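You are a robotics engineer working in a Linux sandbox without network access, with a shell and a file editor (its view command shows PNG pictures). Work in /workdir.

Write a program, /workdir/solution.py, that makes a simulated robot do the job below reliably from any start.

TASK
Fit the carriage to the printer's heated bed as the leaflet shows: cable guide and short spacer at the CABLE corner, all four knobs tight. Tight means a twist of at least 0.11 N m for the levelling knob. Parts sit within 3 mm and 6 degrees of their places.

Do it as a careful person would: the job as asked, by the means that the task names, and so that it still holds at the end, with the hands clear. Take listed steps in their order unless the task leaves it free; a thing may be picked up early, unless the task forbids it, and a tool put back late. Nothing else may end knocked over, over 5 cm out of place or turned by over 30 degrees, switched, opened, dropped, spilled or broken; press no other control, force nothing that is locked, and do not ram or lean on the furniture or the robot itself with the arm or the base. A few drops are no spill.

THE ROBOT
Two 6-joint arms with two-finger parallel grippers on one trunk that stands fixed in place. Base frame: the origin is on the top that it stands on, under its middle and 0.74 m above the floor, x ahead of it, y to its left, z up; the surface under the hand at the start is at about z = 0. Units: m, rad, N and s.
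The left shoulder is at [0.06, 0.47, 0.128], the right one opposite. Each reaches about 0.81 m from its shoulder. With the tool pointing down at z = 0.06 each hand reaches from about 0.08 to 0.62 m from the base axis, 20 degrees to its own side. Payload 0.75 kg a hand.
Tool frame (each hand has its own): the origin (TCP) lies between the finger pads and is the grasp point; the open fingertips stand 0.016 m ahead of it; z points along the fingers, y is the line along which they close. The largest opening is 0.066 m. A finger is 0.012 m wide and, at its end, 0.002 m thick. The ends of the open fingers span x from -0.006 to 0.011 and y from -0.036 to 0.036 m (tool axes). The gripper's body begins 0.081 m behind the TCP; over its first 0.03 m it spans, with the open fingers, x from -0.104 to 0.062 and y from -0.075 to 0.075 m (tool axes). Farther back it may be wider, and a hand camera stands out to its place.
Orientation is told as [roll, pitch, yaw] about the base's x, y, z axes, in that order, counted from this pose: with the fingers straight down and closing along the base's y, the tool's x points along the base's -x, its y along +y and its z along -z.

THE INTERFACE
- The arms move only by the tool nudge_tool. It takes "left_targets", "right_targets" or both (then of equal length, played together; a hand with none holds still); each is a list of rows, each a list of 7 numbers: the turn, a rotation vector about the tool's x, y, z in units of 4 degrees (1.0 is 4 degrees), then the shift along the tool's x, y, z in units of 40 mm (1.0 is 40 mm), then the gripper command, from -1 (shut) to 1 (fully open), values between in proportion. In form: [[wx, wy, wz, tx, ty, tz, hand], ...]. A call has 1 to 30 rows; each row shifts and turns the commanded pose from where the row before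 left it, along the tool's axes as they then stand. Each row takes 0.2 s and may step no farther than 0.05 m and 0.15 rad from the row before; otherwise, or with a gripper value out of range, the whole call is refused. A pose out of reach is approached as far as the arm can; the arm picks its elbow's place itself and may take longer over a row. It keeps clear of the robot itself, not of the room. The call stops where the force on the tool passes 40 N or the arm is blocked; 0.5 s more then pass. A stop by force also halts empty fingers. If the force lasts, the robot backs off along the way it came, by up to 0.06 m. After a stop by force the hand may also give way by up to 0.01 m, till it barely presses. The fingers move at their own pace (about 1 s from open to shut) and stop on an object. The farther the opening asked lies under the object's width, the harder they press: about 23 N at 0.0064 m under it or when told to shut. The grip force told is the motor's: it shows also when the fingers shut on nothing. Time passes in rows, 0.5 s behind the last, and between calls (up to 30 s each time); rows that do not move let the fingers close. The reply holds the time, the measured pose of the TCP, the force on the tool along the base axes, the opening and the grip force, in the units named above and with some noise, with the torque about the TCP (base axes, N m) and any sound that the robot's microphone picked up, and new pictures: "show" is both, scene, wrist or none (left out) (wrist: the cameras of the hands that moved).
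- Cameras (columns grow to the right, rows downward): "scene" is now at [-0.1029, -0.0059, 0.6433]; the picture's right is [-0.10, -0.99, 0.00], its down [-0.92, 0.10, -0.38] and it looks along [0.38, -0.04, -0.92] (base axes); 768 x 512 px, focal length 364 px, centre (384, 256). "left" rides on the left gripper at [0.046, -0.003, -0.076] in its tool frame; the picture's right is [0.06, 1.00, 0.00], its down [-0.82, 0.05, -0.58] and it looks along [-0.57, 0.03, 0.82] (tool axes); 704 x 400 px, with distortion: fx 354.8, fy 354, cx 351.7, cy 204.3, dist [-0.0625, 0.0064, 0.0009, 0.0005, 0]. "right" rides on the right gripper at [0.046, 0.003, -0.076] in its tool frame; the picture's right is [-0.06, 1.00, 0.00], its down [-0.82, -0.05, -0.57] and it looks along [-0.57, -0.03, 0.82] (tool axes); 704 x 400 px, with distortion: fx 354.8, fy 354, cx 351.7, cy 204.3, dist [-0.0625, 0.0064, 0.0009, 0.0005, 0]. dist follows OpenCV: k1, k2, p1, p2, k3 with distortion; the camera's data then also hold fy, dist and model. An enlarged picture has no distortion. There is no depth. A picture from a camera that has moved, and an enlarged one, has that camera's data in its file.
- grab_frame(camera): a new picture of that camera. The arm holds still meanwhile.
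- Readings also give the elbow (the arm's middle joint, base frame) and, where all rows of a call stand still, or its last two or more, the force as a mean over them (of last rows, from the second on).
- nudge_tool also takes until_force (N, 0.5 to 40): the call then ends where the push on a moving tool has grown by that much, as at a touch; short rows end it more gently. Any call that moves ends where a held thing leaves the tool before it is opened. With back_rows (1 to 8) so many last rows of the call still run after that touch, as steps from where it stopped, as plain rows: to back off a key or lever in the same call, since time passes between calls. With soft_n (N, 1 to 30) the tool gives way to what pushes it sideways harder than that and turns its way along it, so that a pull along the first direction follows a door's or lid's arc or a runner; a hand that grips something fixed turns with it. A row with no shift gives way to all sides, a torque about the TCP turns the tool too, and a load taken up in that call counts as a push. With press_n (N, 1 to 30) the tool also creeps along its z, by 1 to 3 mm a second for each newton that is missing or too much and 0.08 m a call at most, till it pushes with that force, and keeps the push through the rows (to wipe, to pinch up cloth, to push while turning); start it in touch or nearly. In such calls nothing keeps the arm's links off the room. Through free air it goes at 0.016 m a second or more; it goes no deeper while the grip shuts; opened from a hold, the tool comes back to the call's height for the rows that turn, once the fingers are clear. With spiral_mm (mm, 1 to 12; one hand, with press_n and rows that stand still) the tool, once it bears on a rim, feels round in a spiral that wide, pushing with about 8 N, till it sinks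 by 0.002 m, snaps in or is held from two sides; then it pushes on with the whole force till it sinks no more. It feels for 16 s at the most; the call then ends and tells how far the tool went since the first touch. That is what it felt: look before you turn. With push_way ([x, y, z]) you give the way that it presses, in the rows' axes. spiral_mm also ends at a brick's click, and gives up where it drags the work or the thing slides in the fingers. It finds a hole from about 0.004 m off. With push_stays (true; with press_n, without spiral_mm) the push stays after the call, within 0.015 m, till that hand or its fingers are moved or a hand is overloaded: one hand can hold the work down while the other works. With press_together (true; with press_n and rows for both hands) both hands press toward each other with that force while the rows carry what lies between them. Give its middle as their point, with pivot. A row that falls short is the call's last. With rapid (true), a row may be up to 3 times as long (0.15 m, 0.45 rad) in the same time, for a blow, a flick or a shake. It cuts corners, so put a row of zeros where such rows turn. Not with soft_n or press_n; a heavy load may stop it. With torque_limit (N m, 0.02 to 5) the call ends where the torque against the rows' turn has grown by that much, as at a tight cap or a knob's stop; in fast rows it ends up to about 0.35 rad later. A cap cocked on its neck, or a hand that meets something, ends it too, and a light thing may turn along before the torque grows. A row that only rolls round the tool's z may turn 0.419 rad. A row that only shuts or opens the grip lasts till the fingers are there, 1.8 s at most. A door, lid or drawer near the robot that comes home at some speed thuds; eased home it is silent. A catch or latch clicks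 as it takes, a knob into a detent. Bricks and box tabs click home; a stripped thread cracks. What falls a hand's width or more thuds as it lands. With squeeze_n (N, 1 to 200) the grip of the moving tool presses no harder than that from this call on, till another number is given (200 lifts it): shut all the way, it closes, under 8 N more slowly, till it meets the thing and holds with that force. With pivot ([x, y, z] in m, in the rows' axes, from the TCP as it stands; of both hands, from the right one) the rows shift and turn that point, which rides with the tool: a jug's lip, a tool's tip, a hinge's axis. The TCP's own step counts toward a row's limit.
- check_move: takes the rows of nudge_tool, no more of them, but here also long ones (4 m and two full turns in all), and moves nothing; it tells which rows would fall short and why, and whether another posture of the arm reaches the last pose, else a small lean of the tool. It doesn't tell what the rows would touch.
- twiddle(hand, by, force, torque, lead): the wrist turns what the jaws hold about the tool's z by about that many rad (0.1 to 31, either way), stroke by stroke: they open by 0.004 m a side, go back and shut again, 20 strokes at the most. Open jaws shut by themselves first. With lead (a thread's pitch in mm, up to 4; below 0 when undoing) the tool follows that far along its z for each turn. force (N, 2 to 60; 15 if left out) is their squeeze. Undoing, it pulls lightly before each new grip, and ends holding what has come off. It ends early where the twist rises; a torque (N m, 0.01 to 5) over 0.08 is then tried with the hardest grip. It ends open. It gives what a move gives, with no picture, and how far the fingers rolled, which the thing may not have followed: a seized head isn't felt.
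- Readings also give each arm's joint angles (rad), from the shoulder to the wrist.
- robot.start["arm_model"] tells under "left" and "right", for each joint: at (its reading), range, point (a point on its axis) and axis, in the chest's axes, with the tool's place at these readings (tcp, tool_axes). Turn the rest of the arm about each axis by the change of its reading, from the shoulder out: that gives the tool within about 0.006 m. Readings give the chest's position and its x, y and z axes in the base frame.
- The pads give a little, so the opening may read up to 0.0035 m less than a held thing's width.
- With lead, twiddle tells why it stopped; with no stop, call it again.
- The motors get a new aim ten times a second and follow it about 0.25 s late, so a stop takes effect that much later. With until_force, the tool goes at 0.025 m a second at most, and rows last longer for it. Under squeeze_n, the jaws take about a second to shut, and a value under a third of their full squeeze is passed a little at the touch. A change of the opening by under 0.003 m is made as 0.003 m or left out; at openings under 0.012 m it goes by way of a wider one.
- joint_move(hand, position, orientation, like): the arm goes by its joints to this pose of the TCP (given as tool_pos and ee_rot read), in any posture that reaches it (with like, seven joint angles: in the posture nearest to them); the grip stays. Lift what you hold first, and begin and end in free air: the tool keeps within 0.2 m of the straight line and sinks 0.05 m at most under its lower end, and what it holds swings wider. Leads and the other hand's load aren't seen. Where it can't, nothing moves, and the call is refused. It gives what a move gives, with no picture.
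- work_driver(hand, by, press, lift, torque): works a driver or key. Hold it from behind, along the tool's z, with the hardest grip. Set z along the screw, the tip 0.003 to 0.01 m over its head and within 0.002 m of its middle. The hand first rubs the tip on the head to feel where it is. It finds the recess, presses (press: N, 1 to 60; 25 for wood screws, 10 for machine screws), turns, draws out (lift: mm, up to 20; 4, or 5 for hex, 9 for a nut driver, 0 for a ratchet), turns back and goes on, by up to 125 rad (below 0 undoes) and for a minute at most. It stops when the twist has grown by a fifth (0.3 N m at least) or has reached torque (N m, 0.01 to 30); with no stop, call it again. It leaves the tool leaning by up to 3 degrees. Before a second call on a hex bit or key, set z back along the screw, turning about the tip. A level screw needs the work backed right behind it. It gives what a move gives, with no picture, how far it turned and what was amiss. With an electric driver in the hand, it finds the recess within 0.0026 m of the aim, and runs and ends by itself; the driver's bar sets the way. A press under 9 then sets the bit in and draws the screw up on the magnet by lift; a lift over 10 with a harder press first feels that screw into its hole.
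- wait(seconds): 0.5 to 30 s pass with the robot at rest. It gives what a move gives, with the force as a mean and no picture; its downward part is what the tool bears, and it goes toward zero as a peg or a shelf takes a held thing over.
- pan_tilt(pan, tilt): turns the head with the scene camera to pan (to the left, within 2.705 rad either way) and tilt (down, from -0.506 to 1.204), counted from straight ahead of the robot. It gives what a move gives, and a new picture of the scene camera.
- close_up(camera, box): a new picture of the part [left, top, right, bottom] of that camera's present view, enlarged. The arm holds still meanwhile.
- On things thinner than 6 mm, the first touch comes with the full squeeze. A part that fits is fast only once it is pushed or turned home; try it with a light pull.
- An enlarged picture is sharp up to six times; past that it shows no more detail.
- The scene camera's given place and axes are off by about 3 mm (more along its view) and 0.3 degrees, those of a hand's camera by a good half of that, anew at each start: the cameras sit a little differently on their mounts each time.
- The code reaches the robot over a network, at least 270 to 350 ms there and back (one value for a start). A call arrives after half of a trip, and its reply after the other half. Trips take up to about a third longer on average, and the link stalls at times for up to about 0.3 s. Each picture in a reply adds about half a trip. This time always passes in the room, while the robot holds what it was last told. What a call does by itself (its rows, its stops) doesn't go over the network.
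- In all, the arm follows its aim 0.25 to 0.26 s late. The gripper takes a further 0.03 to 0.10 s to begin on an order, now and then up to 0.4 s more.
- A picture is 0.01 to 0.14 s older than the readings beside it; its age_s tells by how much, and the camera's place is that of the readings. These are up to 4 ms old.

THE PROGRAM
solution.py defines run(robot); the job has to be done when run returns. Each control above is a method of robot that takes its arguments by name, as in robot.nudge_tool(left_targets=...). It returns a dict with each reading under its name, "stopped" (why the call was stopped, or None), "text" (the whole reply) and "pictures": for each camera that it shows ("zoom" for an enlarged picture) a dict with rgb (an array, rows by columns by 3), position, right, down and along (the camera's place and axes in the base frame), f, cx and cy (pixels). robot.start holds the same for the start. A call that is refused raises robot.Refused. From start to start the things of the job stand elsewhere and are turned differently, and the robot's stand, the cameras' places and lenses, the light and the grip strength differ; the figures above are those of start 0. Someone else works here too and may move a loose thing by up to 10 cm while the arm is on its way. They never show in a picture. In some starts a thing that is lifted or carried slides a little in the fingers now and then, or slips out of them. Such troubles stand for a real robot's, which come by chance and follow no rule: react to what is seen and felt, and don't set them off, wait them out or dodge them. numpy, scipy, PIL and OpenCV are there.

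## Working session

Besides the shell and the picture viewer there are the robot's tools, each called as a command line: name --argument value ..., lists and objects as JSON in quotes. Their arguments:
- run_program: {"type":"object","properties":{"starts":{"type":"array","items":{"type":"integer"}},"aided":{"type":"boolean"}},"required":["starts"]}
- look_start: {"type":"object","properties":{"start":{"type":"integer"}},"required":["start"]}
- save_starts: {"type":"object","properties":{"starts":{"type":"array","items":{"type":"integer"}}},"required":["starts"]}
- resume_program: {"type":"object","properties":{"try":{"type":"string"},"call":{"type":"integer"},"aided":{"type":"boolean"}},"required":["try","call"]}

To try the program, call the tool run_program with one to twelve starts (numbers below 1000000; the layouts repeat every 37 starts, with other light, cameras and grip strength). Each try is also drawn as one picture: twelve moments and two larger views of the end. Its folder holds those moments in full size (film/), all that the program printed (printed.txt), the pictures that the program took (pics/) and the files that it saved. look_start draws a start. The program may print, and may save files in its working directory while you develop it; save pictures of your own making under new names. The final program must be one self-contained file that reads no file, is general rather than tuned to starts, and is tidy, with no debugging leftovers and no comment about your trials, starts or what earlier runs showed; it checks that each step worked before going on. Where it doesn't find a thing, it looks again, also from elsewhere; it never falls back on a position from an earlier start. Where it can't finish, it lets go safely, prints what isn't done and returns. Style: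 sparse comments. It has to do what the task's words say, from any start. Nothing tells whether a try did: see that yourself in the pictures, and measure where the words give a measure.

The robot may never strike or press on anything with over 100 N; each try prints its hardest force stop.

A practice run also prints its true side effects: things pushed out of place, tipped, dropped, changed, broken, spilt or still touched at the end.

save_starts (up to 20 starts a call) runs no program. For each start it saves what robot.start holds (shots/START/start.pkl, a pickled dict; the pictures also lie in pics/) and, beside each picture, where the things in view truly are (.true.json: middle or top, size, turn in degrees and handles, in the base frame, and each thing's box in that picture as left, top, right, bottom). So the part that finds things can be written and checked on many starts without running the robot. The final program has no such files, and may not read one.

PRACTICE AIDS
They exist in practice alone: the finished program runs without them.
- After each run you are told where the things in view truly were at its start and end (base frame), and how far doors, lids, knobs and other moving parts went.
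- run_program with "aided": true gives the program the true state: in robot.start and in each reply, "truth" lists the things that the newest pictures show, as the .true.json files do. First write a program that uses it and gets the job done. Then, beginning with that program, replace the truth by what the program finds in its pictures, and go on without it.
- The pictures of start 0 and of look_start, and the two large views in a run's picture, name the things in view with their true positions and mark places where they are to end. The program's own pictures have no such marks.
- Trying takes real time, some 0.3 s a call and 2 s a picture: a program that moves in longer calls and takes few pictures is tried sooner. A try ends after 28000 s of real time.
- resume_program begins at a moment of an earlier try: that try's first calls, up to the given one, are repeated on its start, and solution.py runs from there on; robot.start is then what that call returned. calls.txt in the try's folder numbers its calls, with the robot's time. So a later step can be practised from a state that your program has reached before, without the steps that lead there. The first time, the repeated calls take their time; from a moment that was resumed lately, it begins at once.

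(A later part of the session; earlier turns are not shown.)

```bash
cd /workdir; wc -l src/*.py dev/*.py; cat src/a_geom.py src/b_shapes.py
```

```text
    89 src/a_geom.py
    69 src/b_shapes.py
   184 src/c_view.py
   146 src/d_models.py
   263 src/e_arm.py
   113 src/f_find.py
   438 src/g_job.py
    93 src/z_dev.py
    33 dev/base.py
    94 dev/bedfit0.py
    11 dev/build.py
    28 dev/c1.py
    39 dev/d2.py
    25 dev/d3.py
    22 dev/d4.py
    30 dev/dims.py
    20 dev/e1.py
    33 dev/e2.py
    29 dev/e3.py
    48 dev/e4.py
    36 dev/g1.py
    24 dev/g2.py
    20 dev/g3.py
    28 dev/g4.py
     7 dev/k1.py
    24 dev/kin0.py
    43 dev/lib.py
    23 dev/m1.py
    11 dev/m2.py
    13 dev/mont.py
    10 dev/r1.py
    11 dev/slips.py
    19 dev/t1.py
    24 dev/t2.py
    24 dev/t3.py
    18 dev/trial.py
    47 dev/trial_knob.py
   106 dev/trial_tight.py
    34 dev/vis0.py
  2329 total
"""Fits the cable guide, the spacers, the carriage and the levelling knobs to a printer's heated bed."""
from itertools import groupby

import cv2
import numpy as np
from scipy.optimize import least_squares
from scipy.spatial.transform import Rotation

cv2.setNumThreads(1)
MM = 0.001
EX, EY, EZ = np.eye(3)
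DOWN = np.diag([-1.0, 1.0, -1.0])


class Trouble(Exception):
    """A step could not be done."""


# ---------------------------------------------------------------- poses

def turn(vector):
    return Rotation.from_rotvec(vector).as_matrix()


def turn_of(matrix):
    return Rotation.from_matrix(matrix).as_rotvec()


def pose(place=(0, 0, 0), axes=None):
    T = np.eye(4)
    T[:3, 3] = place
    if axes is not None:
        T[:3, :3] = axes
    return T


def inv(T):
    return pose(-T[:3, 3] @ T[:3, :3], T[:3, :3].T)


def at(T, points):
    return np.asarray(points, float) @ T[:3, :3].T + T[:3, 3]


def nudged(T, twist):
    return T @ pose(twist[:3], turn(twist[3:]))


def twist_of(T):
    return np.r_[T[:3, 3], turn_of(T[:3, :3])]


def norm(v):
    return np.linalg.norm(v, axis=-1)


def unit(v):
    return v / (norm(v)[..., None] + 1e-12)


def angle(a, b):
    return np.arctan2(norm(np.cross(a, b)), np.dot(a, b))


def swing(a, b):
    """The smallest turn that takes direction a to direction b."""
    return turn(unit(np.cross(a, b)) * angle(a, b))


def heading(T):
    return np.arctan2(T[1, 0], T[0, 0])


def tilt(T):
    return angle(T[:3, 2], EZ)


def levelled(T, about=(0, 0, 0)):
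    R = swing(T[:3, 2], EZ) @ T[:3, :3]
    return pose(at(T, about) - R @ about, R)


def above(T, height):
    return pose(EZ * height) @ T


def wrap(a, period=2 * np.pi):
    return (a + period / 2) % period - period / 2


# ---------------------------------------------------------------- shapes (given in mm, origin under the bore)

def slab(outline, z0, z1):
    return [np.c_[outline, np.full(len(outline), z)] for z in (z0, z1)]


def box(x0, x1, y0, y1, z0, z1):
    return slab([[x0, y0], [x1, y0], [x1, y1], [x0, y1]], z0, z1)


def disc(radius, z0, z1, x=0, y=0, top=None, sides=36):
    a = np.linspace(0, 2 * np.pi, sides, endpoint=False)
    ring = np.c_[np.cos(a), np.sin(a), 0 * a]
    return [ring * radius + [x, y, z0], ring * (top or radius) + [x, y, z1]]


def circle(radius, z, x=0, y=0):
    return disc(radius, z, z, x, y, sides=20)[0]


class Shape:
    """A union of convex solids, each between a low and a high outline, with points along its edges and further rims."""

    def __init__(self, solids, rims=(), step=1.5):
        edges, planes, self.first, self.corners = [], [], [], []

        def edge(a, b, n1, n2, smooth=False):
            count = max(1, round(norm(b - a) / MM / step))
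            edges.extend(np.r_[a + (b - a) * (k + 0.5) / count, unit(b - a), n1, n2, smooth] for k in range(count))

        for low, high in solids:
            low, high = low * MM, high * MM
            normals = unit(np.cross(np.roll(low, -1, 0) - low, high - low) / MM ** 2)
            self.first.append(len(planes))
            self.corners.append(np.vstack([low, high]))
            planes += [np.r_[n, n @ p] for n, p in zip([*normals, EZ, -EZ], [*low, high[0], low[0]])]
            for i, n in enumerate(normals):
                j = (i + 1) % len(low)
                edge(high[i], high[j], n, EZ)
                edge(low[i], low[j], n, -EZ)
                edge(low[i], high[i], n, normals[i - 1], len(low) > 8)
        self.planes, edges = np.array(planes), np.array(edges)
        p, n1, n2 = edges[:, :3], edges[:, 6:9], edges[:, 9:12]
        edges = list(edges[np.minimum(self.distance(p + (0.5 * n1 - 0.15 * n2) * MM), self.distance(p + (0.5 * n2 - 0.15 * n1) * MM)) > 0])
        for rim in rims:
            for a, b in zip(rim * MM, np.roll(rim, -1, 0) * MM):
                edge(a, b, 2 * EZ, 2 * EZ)
        self.edges = np.array(edges)
        self.hull = np.vstack(self.corners)
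        self.middle = (self.hull.min(0) + self.hull.max(0)) / 2
        self.radius = norm(self.hull - self.middle).max()

    def distance(self, points):
        return np.maximum.reduceat(points @ self.planes[:, :3].T - self.planes[:, 3], self.first, 1).min(1)

    def seen_from(self, eye):
        """Visible edge points, their tangents and outward directions, and whether they lie on the outline."""
        p, t, n1, n2, smooth = np.split(self.edges, [3, 6, 9, 12], 1)
        f1, f2 = ((eye - p) * n1).sum(1) > 0, ((eye - p) * n2).sum(1) > 0
        keep = (f1 != f2) | (f1 & f2 & (smooth[:, 0] == 0))
        p, t, out = p[keep], t[keep], (n1 + n2)[keep]
        slope = (p + 0.28 * MM * out - eye) @ self.planes[:, :3].T + 1e-12
        reach = (self.planes[:, 3] - self.planes[:, :3] @ eye) / slope
        enter = np.maximum.reduceat(np.where(slope < 0, reach, -np.inf), self.first, 1)
        hit = enter < np.minimum.reduceat(np.where(slope > 0, reach, np.inf), self.first, 1)
        shown = ~(hit & (enter < 1)).any(1)
        return p[shown], t[shown], unit(out[shown]), ~hit.any(1)[shown]
```

```bash
cd /workdir; cat src/c_view.py src/d_models.py
```

```text
# ---------------------------------------------------------------- pictures

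class View:
    """A picture with its camera; points are given in the camera's axes."""

    def __init__(self, picture):
        self.rgb = cv2.GaussianBlur(np.asarray(picture["rgb"], np.float32), (0, 0), 0.7)
        axes = np.array([picture["right"], picture["down"], picture["along"]]).T
        self.pose = pose(picture["position"], turn(turn_of(axes)))
        self.f = np.array([picture["f"], picture.get("fy", picture["f"])])
        self.c = np.array([picture["cx"], picture["cy"]]) - 0.5
        self.k = np.array(picture.get("dist", np.zeros(5)), float)
        self.size = np.array(self.rgb.shape[1::-1])
        self.free = np.zeros(self.rgb.shape[:2], np.uint8)
        self.free[2:-2, 2:-2] = 1
        self.layers = {}

    def layer(self, measure):
        if measure not in self.layers:
            self.layers[measure] = np.asarray(measure(*cv2.split(self.rgb)), np.float32)
        return self.layers[measure]

    def pixel(self, X):
        x = X[..., :2] / np.maximum(X[..., 2:], 0.005)
        r2 = np.minimum((x ** 2).sum(-1, keepdims=True), 2.5)
        a, b, k = x[..., :1], x[..., 1:], self.k
        skew = np.concatenate([2 * k[2] * a * b + k[3] * (r2 + 2 * a * a), k[2] * (r2 + 2 * b * b) + 2 * k[3] * a * b], -1)
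        return (x * (1 + k[0] * r2 + k[1] * r2 * r2) + skew) * self.f + self.c

    def ground(self, uv, z):
        """Where the rays through these pixels meet the level z, in the base frame."""
        uv = np.asarray(uv, float)
        X = np.concatenate([(uv - self.c) / self.f, np.ones_like(uv[..., :1])], -1)
        for _ in range(6):
            X[..., :2] += (uv - self.pixel(X)) / self.f
        ray = X @ self.pose[:3, :3].T
        return self.pose[:3, 3] + ray * (z - self.pose[2, 3]) / np.minimum(ray[..., 2:], -0.05)

    def cover(self, T, shape, margin=0):
        """The pixels that a shape at T takes up."""
        mask = np.zeros_like(self.free)
        for corners in shape.corners:
            uv = np.clip(self.pixel(at(T, corners)), -2e4, 2e4)
            cv2.fillConvexPoly(mask, cv2.convexHull(np.round(uv).astype(np.int32)), 1)
        return cv2.dilate(mask, np.ones((2 * margin + 1,) * 2, np.uint8)) > 0

    def hide(self, parts):
        for kind, T in parts:
            self.free[self.cover(inv(self.pose) @ T, kind.shape, 7)] = 0


def sample(image, uv):
    flat = uv.reshape(len(uv), -1, 2).astype(np.float32)
    found = cv2.remap(image, flat[..., 0], flat[..., 1], cv2.INTER_LINEAR, borderMode=cv2.BORDER_REPLICATE)
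    return found.reshape(uv.shape[:-1] + image.shape[2:])


def ramp(value, low, high):
    return np.clip((value - low) / (high - low), 0, 1)


def light(r, g, b):
    return np.log((r + g + b) / 3 + 15)


def colour(r, g, b):
    return np.dstack([r, g, b]) / 100


def cool(r, g, b):
    """1 on grey, blue or black things, 0 on wood."""
    return ramp((r - b) / (r + g + b + 60), 0.10, -0.015)


def teal(r, g, b):
    return ramp(((g + b) / 2 - r) / (r + g + b + 40), -0.04, 0.12)


def reddish(r, g, b):
    return ramp((r - g) / (r + g + 25), 0.12, 0.30)


# ---------------------------------------------------------------- fitting shapes to pictures

def across(view, T, points, tangents, outward):
    """Edge points that lie in the picture, with their pixels, outward normals and pixels per metre."""
    X = at(T, points)
    uv = view.pixel(X)
    along = unit(view.pixel(at(T, points + tangents * 1e-4)) - uv)
    normal = np.c_[along[:, 1], -along[:, 0]]
    scale = ((view.pixel(at(T, points + outward * 1e-4)) - uv) * normal).sum(1) * 1e4
    keep = (X[:, 2] > 0.03) & (norm(X[:, :2]) < 1.45 * X[:, 2]) & ((uv > 0) & (uv < view.size - 1)).all(1)
    keep[keep] = view.free[uv[keep, 1].astype(int), uv[keep, 0].astype(int)] > 0
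    return points[keep], uv[keep], (normal * np.where(scale < 0, -1, 1)[:, None])[keep], abs(scale[keep])


def profiles(view, image, uv, normal, offsets, spread):
    line = uv[:, None] + normal[:, None] * offsets[..., None]
    side = np.c_[-normal[:, 1], normal[:, 0]][:, None] * spread
    return sum(sample(image, line + k * side) for k in (-1, 0, 1)) / 3, sample(view.free, line)


def find_edges(view, T, edges, measure, reach, width, least, ridge=False, innermost=False):
    """Rows of (point, normal, pixel found, weight) for steps down, ridges or, in colour, any steps."""
    points, uv, normal, _ = across(view, T, *edges)
    if not len(points):
        return np.zeros((0, 8))
    step = max(0.5, width / 4)
    half, span = round(width / step), int(reach / step) + 1
    values, free = profiles(view, view.layer(measure), uv, normal, np.arange(-span - half, span + half + 1) * step, 1.5)
    x = np.linspace(-2.2, 2.2, 2 * half + 1)
    kernel = (1 - 2 * x * x) * np.exp(-x * x) if ridge else -x * np.exp(-x * x / 2)
    kernel -= kernel.mean()
    windows = np.lib.stride_tricks.sliding_window_view
    answer = windows(values, len(x), axis=1) @ (kernel / kernel[kernel > 0].sum())
    answer = (norm(answer) if answer.ndim == 3 else answer) * windows(free, len(x), axis=1).min(2)
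    peaks = answer[:, 1:-1] * (answer[:, 1:-1] >= answer[:, :-2]) * (answer[:, 1:-1] > answer[:, 2:])
    if innermost:
        i = (peaks > np.maximum(least, 0.3 * peaks.max(1, keepdims=True))).argmax(1)
    else:
        i = (peaks / (1 + (np.arange(1 - span, span) / span) ** 2)).argmax(1)
    left, top, right = (answer[np.arange(len(i)), i + k] for k in range(3))
    shift = (i + 1 - span + 0.5 * (left - right) / np.minimum(left - 2 * top + right, -1e-9)) * step
    good = (top >= np.maximum(left, right)) & (np.minimum(left, right) > 0) & (top > least)
    return np.c_[points, normal, uv + normal * np.where(good, shift, 0)[:, None], good * np.minimum(top / least / 2, 1)]


def misses(view, T, rows):
    return ((rows[:, 5:7] - view.pixel(at(T, rows[:, :3]))) * rows[:, 3:5]).sum(1)


def agreement(view, T, rows, pixels):
    """The share of the edge points that were found where the pose puts them."""
    return ((abs(misses(view, T, rows)) < pixels) & (rows[:, 7] > 0)).sum() / (len(rows) + 5)


def adjust(view, T, rows, noise, guess, doubt, pivot):
    """Robust pose from edge rows, held toward a guess that may be off by doubt (m, rad) about the pivot."""
    stiff = np.diag(1 / np.repeat(doubt, 3) ** 2)
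    about = pose(pivot)
    for _ in range(3):
        X = at(T, rows[:, :3])
        uv = view.pixel(X)
        slope = np.stack([((view.pixel(X + e * 1e-5) - uv) * rows[:, 3:5]).sum(1) * 1e5 for e in np.eye(3)], 1)
        J = np.c_[slope, np.cross(X - pivot, slope)]
        miss = ((rows[:, 5:7] - uv) * rows[:, 3:5]).sum(1)
        weight = rows[:, 7] / (noise * (1 + (miss / noise) ** 2)) ** 2
        off = twist_of(inv(about) @ T @ inv(guess) @ about)
        change = np.linalg.solve(J.T @ (J * weight[:, None]) + stiff, J.T @ (weight * miss) - stiff @ off)
        T = nudged(about, change) @ inv(about) @ T
    return T


def fit_part(view, kind, guess, reach, doubt, tinted=True):
    """Pose of a part in the camera's axes, sought within reach (m) of the guess, and how well it agrees."""
    T, pivot = guess, at(guess, kind.face.middle)
    scale = view.f[0] / pivot[2]
    finest = max(3, 0.5 * MM * scale)
    for span in [s for s in reach * scale * 0.62 ** np.arange(8) if s > finest] + [finest, finest]:
        *edges, outline = kind.face.seen_from(inv(T)[:3, 3])
        rim = [e[outline] for e in edges]
        coarse = span > 1.7 * finest
        if kind.face is not kind.shape:
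            rows = find_edges(view, T, rim, colour, span, 2.5, 0.07, innermost=True)
        elif tinted:
            rows = find_edges(view, T, rim, kind.tint, span, max(3, span / 3), 0.2)
        else:
            rows = find_edges(view, T, edges, colour, span, max(3, span / 4), 0.07)
        if not coarse:
            rows[:, 7] *= 0.15 if kind.face is kind.shape else 1
            fine = find_edges(view, T, edges, colour, span, 2.5, 0.05)
            rows = np.vstack([rows, fine])
        T = adjust(view, T, rows, span / 3, guess, doubt, pivot)
    return T, agreement(view, T, fine, finest * 0.5)


def overlap(view, kind, T):
    """How well the part's colour fills its outline, and only that."""
    inside = view.cover(T, kind.shape)
    near = view.cover(T, kind.shape, round(4 * MM * view.f[0] / T[2, 3])) & (view.free > 0)
    tint = view.layer(kind.tint)[near]
    return tint[inside[near]].sum() / (np.maximum(tint, inside[near]).sum() + 1)


# ---------------------------------------------------------------- the things of the job

class Kind:
    """A kind of part: its shape, its colour, the face whose edges are fitted, and how it is gripped."""

    def __init__(self, name, shape, tint, width, grip, face=None, period=0):
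        self.name, self.shape, self.tint, self.face = name, shape, tint, face or shape
        self.width, self.grip, self.period = width * MM, np.array(grip) * MM, period

    def middle(self, T):
        return at(T, self.shape.middle)


def spacer_shape(height):
    solids = [disc(7.3, 0, 0.6, top=8), disc(8, 0.6, height - 0.9), disc(8, height - 0.9, height, top=7.3)]
    return Shape(solids, [circle(3.2, height), circle(2.4, height - 1.1)])


def carriage_shape():
    solids, rims = [box(-36, 36, -52, 52, 0, 3), box(-9, 9, -22, 22, 2, 17.9)], [box(-9.3, 9.3, -22.4, 22.4, 3, 3)[0]]
    for i, j in CORNERS:
        arm = np.array([[22, 52], [36, 35], [79.5, 69.3], [70.5, 80.7]]) * [i, j]
        wheel = dict(x=23 * i, y=40 * j, sides=24)
        solids += [slab(arm[::i * j], 0, 3), disc(8.9, 0, 3, 75 * i, 75 * j, sides=24),
                   disc(12.3, 6.4, 12, **wheel), disc(12.3, 12, 15.1, top=9.2, **wheel)]
        rims += [circle(2.5, 2.2, 75 * i, 75 * j), circle(3.5, 17, 23 * i, 40 * j)]
    return Shape(solids, rims, 3)


CORNERS = [(-1, 1), (1, 1), (1, -1), (-1, -1)]  # in the bed's axes, the CABLE corner first
SCREWS = [np.array([i, j, 0]) * 0.075 for i, j in CORNERS]
BED_TOP, SCREW_TIP = 0.004, 0.038
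STRIPE = 0.005335
BED = Shape([box(-100, 100, -100, 100, 0, 4)], step=50)
FITTINGS = Shape([box(-56, -30, 83, 102, 0, 14)] + [disc(3, 4, 39, 75 * i, 75 * j, sides=6) for i, j in CORNERS], step=50)
GUIDE = Kind("cable guide", Shape([disc(9, 0.1, 3.7), box(-8.9, 8.9, 5.1, 27, 0.1, 3.7), box(-8.9, 8.9, 25.7, 39.9, -3.9, 3.7),
                                   box(-8.9, -6.2, 14.2, 39.9, 3, 14.8), box(6.2, 8.9, 14.2, 39.9, 3, 14.8)], [circle(2.3, 3.6)]),
             teal, 18, (0, 21, 3), period=2 * np.pi)
SHORT = Kind("short spacer", spacer_shape(14), cool, 16, (0, 0, 3.5))
LONG = Kind("long spacer", spacer_shape(18), reddish, 16, (0, 0, 4.5))
CARRIAGE = Kind("carriage", carriage_shape(), cool, 18, (0, 0, 6.5), period=np.pi)
KNOB = Kind("knob", Shape([disc(19.6, 5.5, 14, top=19), disc(8, 0, 6)]), reddish, 40, (0, 0, 4),
            Shape([disc(18.8, 13.9, 14, sides=48)], [circle(2.05, 13.3), circle(2.8, 14)], 2.5))


def on_bed(x, y, outward):
    outward = np.broadcast_to(outward, (len(x), 3))
    return np.c_[x, y, np.full(len(x), BED_TOP)], np.cross(EZ, outward), outward


def bed_rim():
    along = np.linspace(-0.098, 0.098, 80)
    sides = [[e @ turn(EZ * k * np.pi / 2) for e in on_bed(along, 0 * along + 0.1, EY)] for k in range(4)]
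    return [np.vstack(e) for e in zip(*sides)]


def bed_stripes():
    x, y = (g.ravel() for g in np.meshgrid(-0.08765 + STRIPE * np.arange(34), np.linspace(-0.082, 0.082, 25)))
    plain = ~((abs(x) < 0.05) & (y < -0.052)) & ~((x < -0.045) & (y > 0.04))
    return on_bed(x[plain], y[plain], EX)


def bed_ring():
    out = disc(1, 0, 0, sides=40)[0]
    return on_bed(-0.0752 + 0.01545 * out[:, 0], 0.0752 + 0.01545 * out[:, 1], out)


RIM, STRIPES, RING = bed_rim(), bed_stripes(), bed_ring()


def blue(r, g, b):
    return (b - r) / (np.median(r + g + b) / 3 + 20)


def find_stripes(view, T):
    points, uv, normal, scale = across(view, T, *STRIPES)
    period = scale * STRIPE
    if not len(points):
        return np.zeros((0, 8))
    s = np.linspace(-1, 1, 24, endpoint=False) + 1 / 24
    window = np.cos(s * np.pi / 2) ** 2 / 12
    values, free = profiles(view, view.layer(light), uv, normal, s * period[:, None], 3)
    values = values - (values @ window)[:, None] - np.outer(values @ (window * s), s) / (window @ s ** 2)
    wave = values @ (window * np.exp(2j * np.pi * s))
    purity = 2 * abs(wave) ** 2 / (values ** 2 @ window + 1e-9)
    found = uv + normal * (np.angle(wave) / (2 * np.pi) * period)[:, None]
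    return np.c_[points, normal, found, purity * (purity > 0.5)][(free.min(1) > 0) & (period > 6)]


def rim_contrast(view, T):
    inner, outer = (view.pixel(at(T, RIM[0] + side * RIM[2])) for side in (-0.007, 0.007))
    seen = sample(view.free, inner) & sample(view.free, outer)
    return (sample(view.layer(cool), inner) - sample(view.layer(cool), outer)) @ seen / (seen.sum() + 30)


def fit_bed(view, guess, reach, doubt, pivot):
    """Pose of the bed in the camera's axes from its rim, stripes and ring, and how well it agrees."""
    T, free = guess, view.free
    scale = view.f[0] / abs(inv(T)[2, 3])
    finest = max(2.5, 0.7 * MM * scale)
    for span in [s for s in reach * scale * 0.6 ** np.arange(9) if s > 1.3 * finest] + [1.3 * finest, finest, finest]:
        coarse = span > 1.3 * finest
        view.free = free if span > 3 * finest else free & ~view.cover(T, FITTINGS, 2)
        sets = [find_edges(view, T, RIM, cool if coarse else blue, span, max(3, span / 4), 0.2 if coarse else 0.08)]
        if not coarse:
            sets += [find_stripes(view, T) * ([1] * 7 + [0.5]),
                     find_edges(view, T, RING, light, span, max(3, 2.2 * MM * scale), 0.15, ridge=True)]
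        T = adjust(view, T, np.vstack(sets), span / (2.5 if coarse else 4), guess, doubt, pivot)
    view.free = free
    return T, [agreement(view, T, rows, finest * 0.5) for rows in sets]


# ---------------------------------------------------------------- the fingers in a hand's camera

TIP = 0.016  # how far the fingertips stand ahead of the TCP


def finger_outline():
    corners = np.array([[12.7, 46.3, -9.3], [8, 33.6, 16], [8, 33, 16], [-1.8, 33, 16], [-8.4, 33, -20.3]]) * MM
    runs = [(np.linspace(a, b, 12)[1:-1], unit(b - a), out)
            for a, b, out in zip(corners[[0, 2, 3]], corners[[1, 3, 4]], [EX, EZ, -EX])]
    half = [np.vstack([np.broadcast_to(run[k], (10, 3)) for run in runs]) for k in range(3)]
    return [np.vstack([e, e * [1, -1, 1]]) for e in half]


def dark(r, g, b):
    return -np.sqrt(r + g + b) / 10


def fit_mount(view, mount):
    """Where the camera sits on the open hand, from the outline of the fingertips."""
    T = guess = inv(mount)
    for span in (18, 12, 7, 4, 3, 3):
        rows = find_edges(view, T, finger_outline(), dark, span, 3, 0.1)
        T = adjust(view, T, rows, span / 3, guess, (0.003, 0.002), np.zeros(3))
    return inv(T), agreement(view, T, rows, 1)


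def hide_fingers(view, mount, width):
    outline = np.array([[10, -0.5, 17.5], [-4, -0.5, 17.5], [-20, -0.5, -55], [-20, 90, -55], [23, 90, -40],
                        [21.5, 24, -40], [10, 2, 17.5]]) * MM + EY * width / 2
    for side in (1, -1):
        dense = np.vstack([np.linspace(a, b, 8) for a, b in zip(outline, np.roll(outline, -1, 0))]) * [1, side, 1]
        cv2.fillPoly(view.free, [np.round(view.pixel(at(inv(mount), dense))).astype(np.int32)], 0)
```

```bash
cd /workdir; cat src/e_arm.py src/f_find.py
```

```text
# ---------------------------------------------------------------- the arms

JOINTS = [0, 1, 3, 4, 5, 6]
FULL_OPENING = 0.066
CARRY = 0.09  # height of the TCP on the way
ROLL_LIMIT = 2.9
SLACK = np.radians([1.5, 1, 1.2, 4, 2.5, 4])  # how far the joints' readings may be off
SAG = np.array([0, -18, -12, 0, 8, 0]) * MM  # how far the aim must lead each joint against the arm's weight
DRAG = np.array([2, 20, 8, 4, 6, 3]) * MM  # and against its friction
HAND = np.array([[x, y, z] for z in (-70, -115) for x, y in [(-35, -75), (0, -76), (35, -75), (38, -38), (62, -12), (62, 12),
                 (38, 38), (35, 75), (0, 76), (-35, 75), (-38, 38), (-38, -38)]]
                + [[x, y, -85] for x in (-70, -104) for y in (-30, 0, 30)]) * MM


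def fingers(opening):
    """Points on the last part of the fingers, in the tool's axes."""
    return np.array([[x, side * (opening / 2 / MM + y), z] for side in (1, -1) for x in (-3, 3, 9)
                     for y, z in [(0, 16), (2, 16), (4.5, 11), (7, 6), (10, -1), (13, -9), (22, -25)]]) * MM


class Room:
    """What the hands must keep off: the head's leaning pole, the arms' feet and the leaflet's stand."""

    def __init__(self):
        self.posts = [(np.array([0.025, 0.0]), np.array([-0.25, 0.0]), 0.04)]
        self.leaflet = None

    def post_gap(self, points):
        return min(norm(points[:, :2] - foot - lean * points[:, 2:]).min() - radius for foot, lean, radius in self.posts)

    def leaflet_gap(self, points):
        if self.leaflet is None:
            return np.inf
        x, y, z = at(inv(self.leaflet), points).T
        return np.maximum(0.34 * z - 0.94 * x, abs(y) - 0.23).min()


class Arm:
    """One arm. Joint readings plus a bias give the true pose; the aim is what the motors were last told."""

    def __init__(self, robot, side, room):
        self.robot, self.side, self.room = robot, side, room
        model, chest = robot.start["arm_model"][side], np.array(robot.start["chest position"])
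        self.home, self.limits = np.array(model["at"])[JOINTS], np.array(model["range"])[JOINTS]
        self.points, self.axes = np.array(model["point"])[JOINTS] + chest, unit(np.array(model["axis"])[JOINTS])
        self.rest = pose(model["tcp"] + chest, turn(turn_of(np.transpose(model["tool_axes"]))))
        self.limits[2, 0] = 0.35
        self.limits[5] = -ROLL_LIMIT, ROLL_LIMIT
        self.shoulder = self.points[1]
        self.outward = np.sign(self.shoulder[1])
        room.posts.append((self.shoulder[:2], np.zeros(2), 0.095))
        self.bias, self.trim = np.zeros(6), np.zeros(6)
        self.read(robot.start)
        self.aim, self.opening, self.parked = self.q, FULL_OPENING, False
        self.lens = View(robot.start["pictures"][side])
        self.mount = inv(self.tool()) @ self.lens.pose
        self.calibrated, self.kind, self.held, self.source = False, None, None, None

    def chain(self, q):
        T, axes, points = np.eye(4), [], []
        for axis, point, change in zip(self.axes, self.points, q - self.home):
            axes.append(T[:3, :3] @ axis)
            points.append(at(T, point))
            R = cv2.Rodrigues(axis * change)[0]
            T = T @ pose(point - R @ point, R)
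        T = T @ self.rest
        return T, np.c_[np.cross(axes, T[:3, 3] - points), axes].T

    def tool(self, q=None):
        return self.chain((self.q if q is None else q) + self.bias)[0]

    def distance(self, T):
        return norm(T[:2, 3] - self.shoulder[:2])

    def solve(self, T, q=None):
        """The joint readings at which the tool truly stands at T, or None."""
        if q is None:
            swivel = np.arctan2(*(T[:3, 3] - self.shoulder)[1::-1])
            roll = wrap(heading(T @ pose(axes=DOWN)) - swivel)
            q = np.array([swivel * np.sign(self.axes[0, 2]), 0.3, 1.6, 0, 1.25, roll * np.sign(self.axes[5, 2])])
        for _ in range(15):
            now, J = self.chain(q + self.bias)
            error = np.r_[T[:3, 3] - now[:3, 3], cv2.Rodrigues(T[:3, :3] @ now[:3, :3].T)[0][:, 0]]
            if abs(error).max() < 2e-5:
                return q
            step = np.linalg.solve(J.T @ J + 1e-7 * np.eye(6), J.T @ error)
            q = np.clip(q + step / max(1, abs(step).max() / 0.5), *self.limits.T)
        return None

    def gap(self, q):
        """How near the hand comes to anything, truly or as the robot believes."""
        points = np.vstack([HAND, fingers(self.opening)[::7]])
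        if self.held is not None:
            points = np.vstack([points, at(self.held, self.kind.shape.hull[::5])])
        true, believed = at(self.tool(q), points), at(self.chain(q)[0], HAND)
        return min(self.room.leaflet_gap(true), self.room.post_gap(np.vstack([true[:len(HAND)], believed])))

    def read(self, reply):
        self.reply, self.width = reply, reply[self.side + "_width"]
        self.q = np.array(reply[self.side + "_joint angles"])[JOINTS]
        self.refine(pose(reply[self.side + "_tool_pos"], Rotation.from_euler("xyz", reply[self.side + "_ee_rot"]).as_matrix() @ DOWN))
        self.force = np.array(reply[self.side + "_contact_force"])  #D
        note_reply(self)  #D

    def refine(self, told):
        T, J = self.chain(self.q)
        finer = np.r_[told[:3, 3] - T[:3, 3], turn_of(told[:3, :3] @ T[:3, :3].T)]
        self.q = self.q + np.linalg.solve(J.T @ J + 1e-4 * np.eye(6), J.T @ finer)

    def sync(self):
        """Makes the aim known again, after a call that the robot ended or steered by itself."""
        self.aim = self.q + SAG
        T = self.chain(self.aim)[0]
        self.read(self.robot.joint_move(hand=self.side, position=T[:3, 3].tolist(), like=np.insert(self.aim, 2, 0).tolist(),
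                                        orientation=Rotation.from_matrix(T[:3, :3] @ DOWN).as_euler("xyz").tolist()))

    def play(self, path, **options):
        """Moves the aim through these joint angles; False if the robot stopped on the way."""
        rows, before = [], self.chain(self.aim)[0]
        grip = min(2 * self.opening / FULL_OPENING - 1, 1)
        for goal in path:
            whole = twist_of(inv(before) @ self.chain(goal)[0])
            rolls = np.allclose(goal[:5], self.aim[:5], atol=1e-9, rtol=0)
            count = int(max(norm(whole[:3]) / 0.04, abs(goal - self.aim)[5] / 0.4 if rolls else norm(whole[3:]) / 0.135)) + 1
            for q in np.linspace(self.aim, goal, count + 1)[1:]:
                after = self.chain(q)[0]
                step = twist_of(inv(before) @ after) * [not rolls, not rolls, not rolls, not rolls, not rolls, 1]
                rows.append([*(step[3:] / np.radians(4)).tolist(), *(step[:3] / 0.04).tolist(), float(grip)])
                before = after
            self.aim = goal
        self.parked = False
        for first in range(0, len(rows), 30):
            self.read(self.robot.nudge_tool(**{self.side + "_targets": rows[first:first + 30]}, **options))
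            if self.reply["stopped"] or first + 30 >= len(rows) and abs(self.aim - self.q)[:5].max() > 0.09:
                note(f"   STOPPED {self.reply['stopped']} :: lead {(self.aim - self.q) * 1e3}")  #D
                self.sync()
                return False
        return True

    def follow(self, path):
        return self.play([b + SAG + DRAG * np.clip((b - a) / 0.002, -1, 1) for a, b in zip(path, path[1:])])

    def grip(self, opening, **options):
        if opening != self.opening:
            self.opening = opening
            self.play([self.aim], **options)

    def line(self, T, start=None, step=0.015):
        """Joint angles along a straight way to T, as far as the arm reaches."""
        q = self.q if start is None else start
        origin = self.tool(q)
        way = twist_of(inv(origin) @ T)
        path = [q]
        for share in np.linspace(0, 1, int(np.ceil(max(norm(way[:3]) / step, norm(way[3:]) / 0.1) - 0.01)) + 1)[1:]:
            q = self.solve(nudged(origin, way * share), q)
            if q is None:
                break
            path.append(q)
        return path

    def raised(self, q, height):
        T = self.tool(q)
        return self.line(above(T, max(height - T[2, 3], 0)), q, 0.015)

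    def sweep(self, stops):
        """An eased way through these joint angles, and how near it comes to anything."""
        path = []
        for a, b in zip(stops, stops[1:]):
            length = max(norm(self.tool(a)[:3, 3] - self.tool(b)[:3, 3]) / 0.03, abs(b - a).max() / 0.11)
            s = np.linspace(0, 1, int(length) + 2)[1:]
            path += [a + (b - a) * share for share in s - 0.4 * np.sin(2 * np.pi * s) / (2 * np.pi)]
        path = [self.raised(q, min(self.tool(stops[0])[2, 3], self.tool(stops[-1])[2, 3]))[-1] for q in path]
        return path, min(self.gap(q) for q in path)

    def travel(self, T, height=CARRY):
        """Goes up, across and down to this pose."""
        goal = self.solve(T)
        if goal is None:
            raise Trouble(f"the {self.side} arm does not reach there")
        for _ in range(3):
            up, down = self.raised(self.q, height), self.raised(goal, height)[::-1]
            wanted = min(0.025, self.gap(up[-1]), self.gap(down[0])) - 0.003
            path, gap = self.sweep([up[-1], down[0]])
            if gap < wanted:
                hub = self.solve(pose((0.22, 0.2 * self.outward, max(height, 0.11)), DOWN))
                detour = self.sweep([up[-1], np.r_[hub[:5], up[-1][5]], np.r_[hub[:5], down[0][5]], down[0]])
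                note(f"   detour {gap:.3f} -> {detour[1]:.3f}", 1)  #D
                path = detour[0] if detour[1] > gap else path
            if self.follow(up + path + down[1:]):
                return
            self.check_load()
            self.shift(EZ * 0.04)
        raise Trouble(f"the {self.side} arm is blocked on its way")

    def shift(self, way, step=0.005):
        return self.follow(self.line(pose(way) @ self.tool(), step=step))

    def park(self):
        if not self.parked:
            self.travel(pose((0.27, 0.48 * self.outward, 0.2), DOWN), 0.12)
            self.parked = True

    def check_load(self):
        if self.kind and self.width < self.kind.width - 0.007:
            name, self.kind, self.held = self.kind.name, None, None
            raise Trouble(f"the {name} is not in the fingers")

    def settle(self, T, point, tolerance, twist=0.03, tries=6):
        """Brings a point of the tool to its place over the table, always easing in from one side against the friction."""
        goal = self.solve(T, self.q)
        if goal is None:
            raise Trouble(f"the {self.side} arm does not reach there")
        sinking = np.linalg.solve(self.chain(goal + self.bias)[1], np.r_[-EZ, 0, 0, 0])
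        away = np.array([0.02, 0.07, 0.03, 0.04, 0.03, 0.03])
        away[[2, 4]] *= np.where(sinking[[2, 4]] < 0, -1, 1)
        for attempt in range(tries):
            aim = goal + SAG + DRAG * np.sign(away) + self.trim
            self.play([aim - away * share for share in (0.6, 1, 1, 0.6, 0.35, 0.2, 0.1, 0.03, 0, 0)])
            self.check_load()
            miss = at(self.tool(), point) - at(T, point)
            spin = turn_of(self.tool()[:3, :3] @ T[:3, :3].T)
            note(f"   settle {attempt} miss {miss * 1e3} spin {np.degrees(spin)} dq {(goal - self.q) * 1e3} trim {self.trim * 1e3} sg {np.sign(away)}", 2)  #D
            self.trim = np.clip(self.trim + (goal - self.q) * (0.8 if attempt == 0 and norm(miss) > 0.003 else 0.45), -0.03, 0.03)
            if norm(miss[:2]) < tolerance and abs(miss[2]) < 0.002 and abs(spin[2]) < twist:
                break

    def slide(self, way, push=0.006):
        """Shifts the settled tool, leading it by up to push beyond the goal; returns by how much it fell short."""
        origin, lead, length = self.tool(), self.aim - self.q, norm(way)
        path, extra = self.line(pose(way) @ origin, step=0.003), 0
        while True:
            moved = self.play([q + lead for q in path[1:] + path[-1:]])
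            short = length - (self.tool()[:3, 3] - origin[:3, 3]) @ unit(way)
            note(f"   slide {way * 1e3} extra {extra * 1e3:.1f} went {(self.tool()[:3, 3] - origin[:3, 3]) * 1e3} F {self.force}", 2)  #D
            if not moved or short < 0.001 or extra >= push:
                return short
            extra = min(extra + min(short, 0.004), push)
            path = self.line(pose(unit(way) * (length + extra)) @ origin, path[-1])

    def stroke(self, q):
        """The widest clockwise roll of the wrist that keeps clear of things, as its first and last angle."""
        rolls = np.linspace(2.8, -2.8, 57) * np.sign(self.axes[5, 2])
        runs = [list(run) for free, run in groupby(rolls, lambda roll: self.gap(np.r_[q[:5], roll]) > 0.008) if free]
        widest = max(runs, key=len, default=[0])
        return widest[0], widest[-1]

    def look(self, point=None, span=400):
        """A picture from the hand: whole, or so many pixels wide about a point in the tool's axes."""
        if point is None:
            reply = self.robot.grab_frame(camera=self.side)
        else:
            reply = close_up(self.robot, self.side, self.lens, at(inv(self.mount), point), span)
        view = View(next(iter(reply["pictures"].values())))
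        view.pose = self.tool() @ self.mount
        hide_fingers(view, self.mount, self.width)
        return view


def close_up(robot, camera, whole, point, span):
    size = np.minimum(whole.size * span / whole.size[0], whole.size)
    corner = np.clip(whole.pixel(point) - size / 2, 0, whole.size - size)
    return robot.close_up(camera=camera, box=[int(v) for v in (*corner, *(corner + size))])

# ---------------------------------------------------------------- finding things

CELL = 0.0025
MAP_CORNER, MAP_CELLS = np.array([-0.15, -0.65]), (360, 520)


def table_map(view, measure, z):
    """A layer of the picture as seen from straight above."""
    x, y = np.meshgrid(*[MAP_CORNER[k] + CELL * np.arange(MAP_CELLS[k]) for k in (0, 1)], indexing="ij")
    uv = view.pixel(at(inv(view.pose), np.dstack([x, y, 0 * x + z])))
    return sample(view.layer(measure), uv) * sample(view.free, uv)


def footprint(outlines, yaw, half):
    mask = np.zeros((2 * half + 1,) * 2, np.uint8)
    for corners in outlines:
        cells = (corners @ turn(EZ * yaw).T)[:, 1::-1] / CELL + half
        cv2.fillConvexPoly(mask, cv2.convexHull(np.round(cells * 8).astype(np.int32)), 1, shift=3)
    return mask


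def seek(image, inner, outer, yaws, half):
    """The pose on the table at which the map is highest in the inner outlines and lowest in the outer ones."""
    best = -1, None
    for yaw in yaws:
        inside = footprint(inner, yaw, half)
        around = footprint(outer, yaw, half) if outer else cv2.dilate(inside, np.ones((9, 9), np.uint8))
        around = around > inside
        kernel = (inside / inside.sum() - around / around.sum()).astype(np.float32)
        _, score, _, cell = cv2.minMaxLoc(cv2.filter2D(image, -1, kernel, borderType=cv2.BORDER_REPLICATE))
        if score > best[0]:
            best = score, pose([*(MAP_CORNER + CELL * np.array(cell[::-1])), 0], turn(EZ * yaw))
    return best


def paper(r, g, b):
    return ramp(b / np.median(b), 1.0, 1.35) * ramp((r - b) / (r + g + b + 60), 0.09, 0.04)


def seek_leaflet(view):
    """The middle of the foot of the leaflet's stand, x pointing into it."""
    face, table = ([np.vstack(box(x0, x1, -215, 215, 0, 0)) * MM] for x0, x1 in ((0, 20), (-20, 0)))
    wide = [np.vstack(box(0, 20, -240, 240, 0, 0)) * MM]
    score, T = seek(table_map(view, paper, 0), face, table + wide, np.radians(np.arange(-40, 41, 2)), 100)
    return T if score > 0.3 else None


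def seek_carriage(view):
    _, T = seek(table_map(view, cool, 0.012), CARRIAGE.shape.corners, None, np.radians(np.arange(0, 180, 4)), 60)
    return above(T, 0.008)


def blobs(view, kind):
    """Places in the base frame where a spot has this part's colour and size."""
    r, g, b = cv2.split(view.rgb)
    mask = (view.layer(kind.tint) > 0.45) & (view.free > 0)
    if kind is SHORT:
        mask &= (view.layer(teal) < 0.6) & (b > 0.45 * np.median(b))
    mask = mask.astype(np.uint8)
    cv2.drawContours(mask, cv2.findContours(mask, cv2.RETR_EXTERNAL, cv2.CHAIN_APPROX_SIMPLE)[0], -1, 1, -1)
    _, labels, stats, middles = cv2.connectedComponentsWithStats(mask)
    depth = cv2.distanceTransform(np.pad(mask, 1), cv2.DIST_L2, 5)[1:-1, 1:-1].copy()
    places = []
    for _ in range(60):
        _, radius, _, (u, v) = cv2.minMaxLoc(depth)
        place = view.ground([u, v], 0.016)
        per_metre = view.f[0] / at(inv(view.pose), place)[2]
        if radius < 3:
            break
        spot = cv2.circle(np.zeros_like(mask), (u, v), int(radius), 1, -1) > 0
        cv2.circle(depth, (u, v), int(radius * 1.6), 0, -1)
        size, area = radius / per_metre / MM, stats[labels[v, u], 4] / (per_metre * MM) ** 2
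        yellowish = (g - b)[spot].mean() > 0.16 * (r - b)[spot].mean()
        if kind is GUIDE and 5 < size < 20 and 300 < area < 1600:
            places.append(view.ground(middles[labels[v, u]], 0.014))
            depth[labels == labels[v, u]] = 0
        elif (kind is KNOB and 6 < size < 25 and 350 < area < 6500 and not yellowish
              or kind is LONG and 5.5 < size < 12 and yellowish or kind is SHORT and 5.5 < size < 12 and area < 520):
            if kind is not KNOB or all(norm(place - other) > 0.028 for other in places):
                places.append(place)
    return places


def attitudes(kind):
    """Ways in which a part may lie the right way up."""
    if kind is GUIDE:
        return [turn(EZ * yaw) @ turn(EX * 0.15) for yaw in np.arange(12) * np.pi / 6]
    return [np.eye(3)] + [turn(0.4 * way) for way in (EX, -EX, EY, -EY)] * (kind is KNOB)


def identify(view, kind, guesses, reach=0.006):
    """The best fit from these guesses in the base frame, and its merit (about 1 for a sure one)."""
    best = None, 0
    for guess in guesses:
        T, agreed = fit_part(view, kind, inv(view.pose) @ guess, reach, (0.015, 0.35))
        merit = (agreed + 2 * overlap(view, kind, T)) / 2.7 if T[2, 3] > 0.04 else 0
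        if merit > best[1]:
            best = view.pose @ T, merit
    return best


def lying_at(kind, place, ways):
    return [pose(place - R @ kind.shape.middle, R) for R in ways]



def sightings(view, kind):
    """Guesses at the pose of each thing in the picture that may be such a part."""
    if kind is CARRIAGE:
        rough = seek_carriage(view)
        return [[rough, rough @ pose(axes=turn(EZ * np.pi / 2))]]
    return [lying_at(kind, place, attitudes(kind)) for place in blobs(view, kind)]
```

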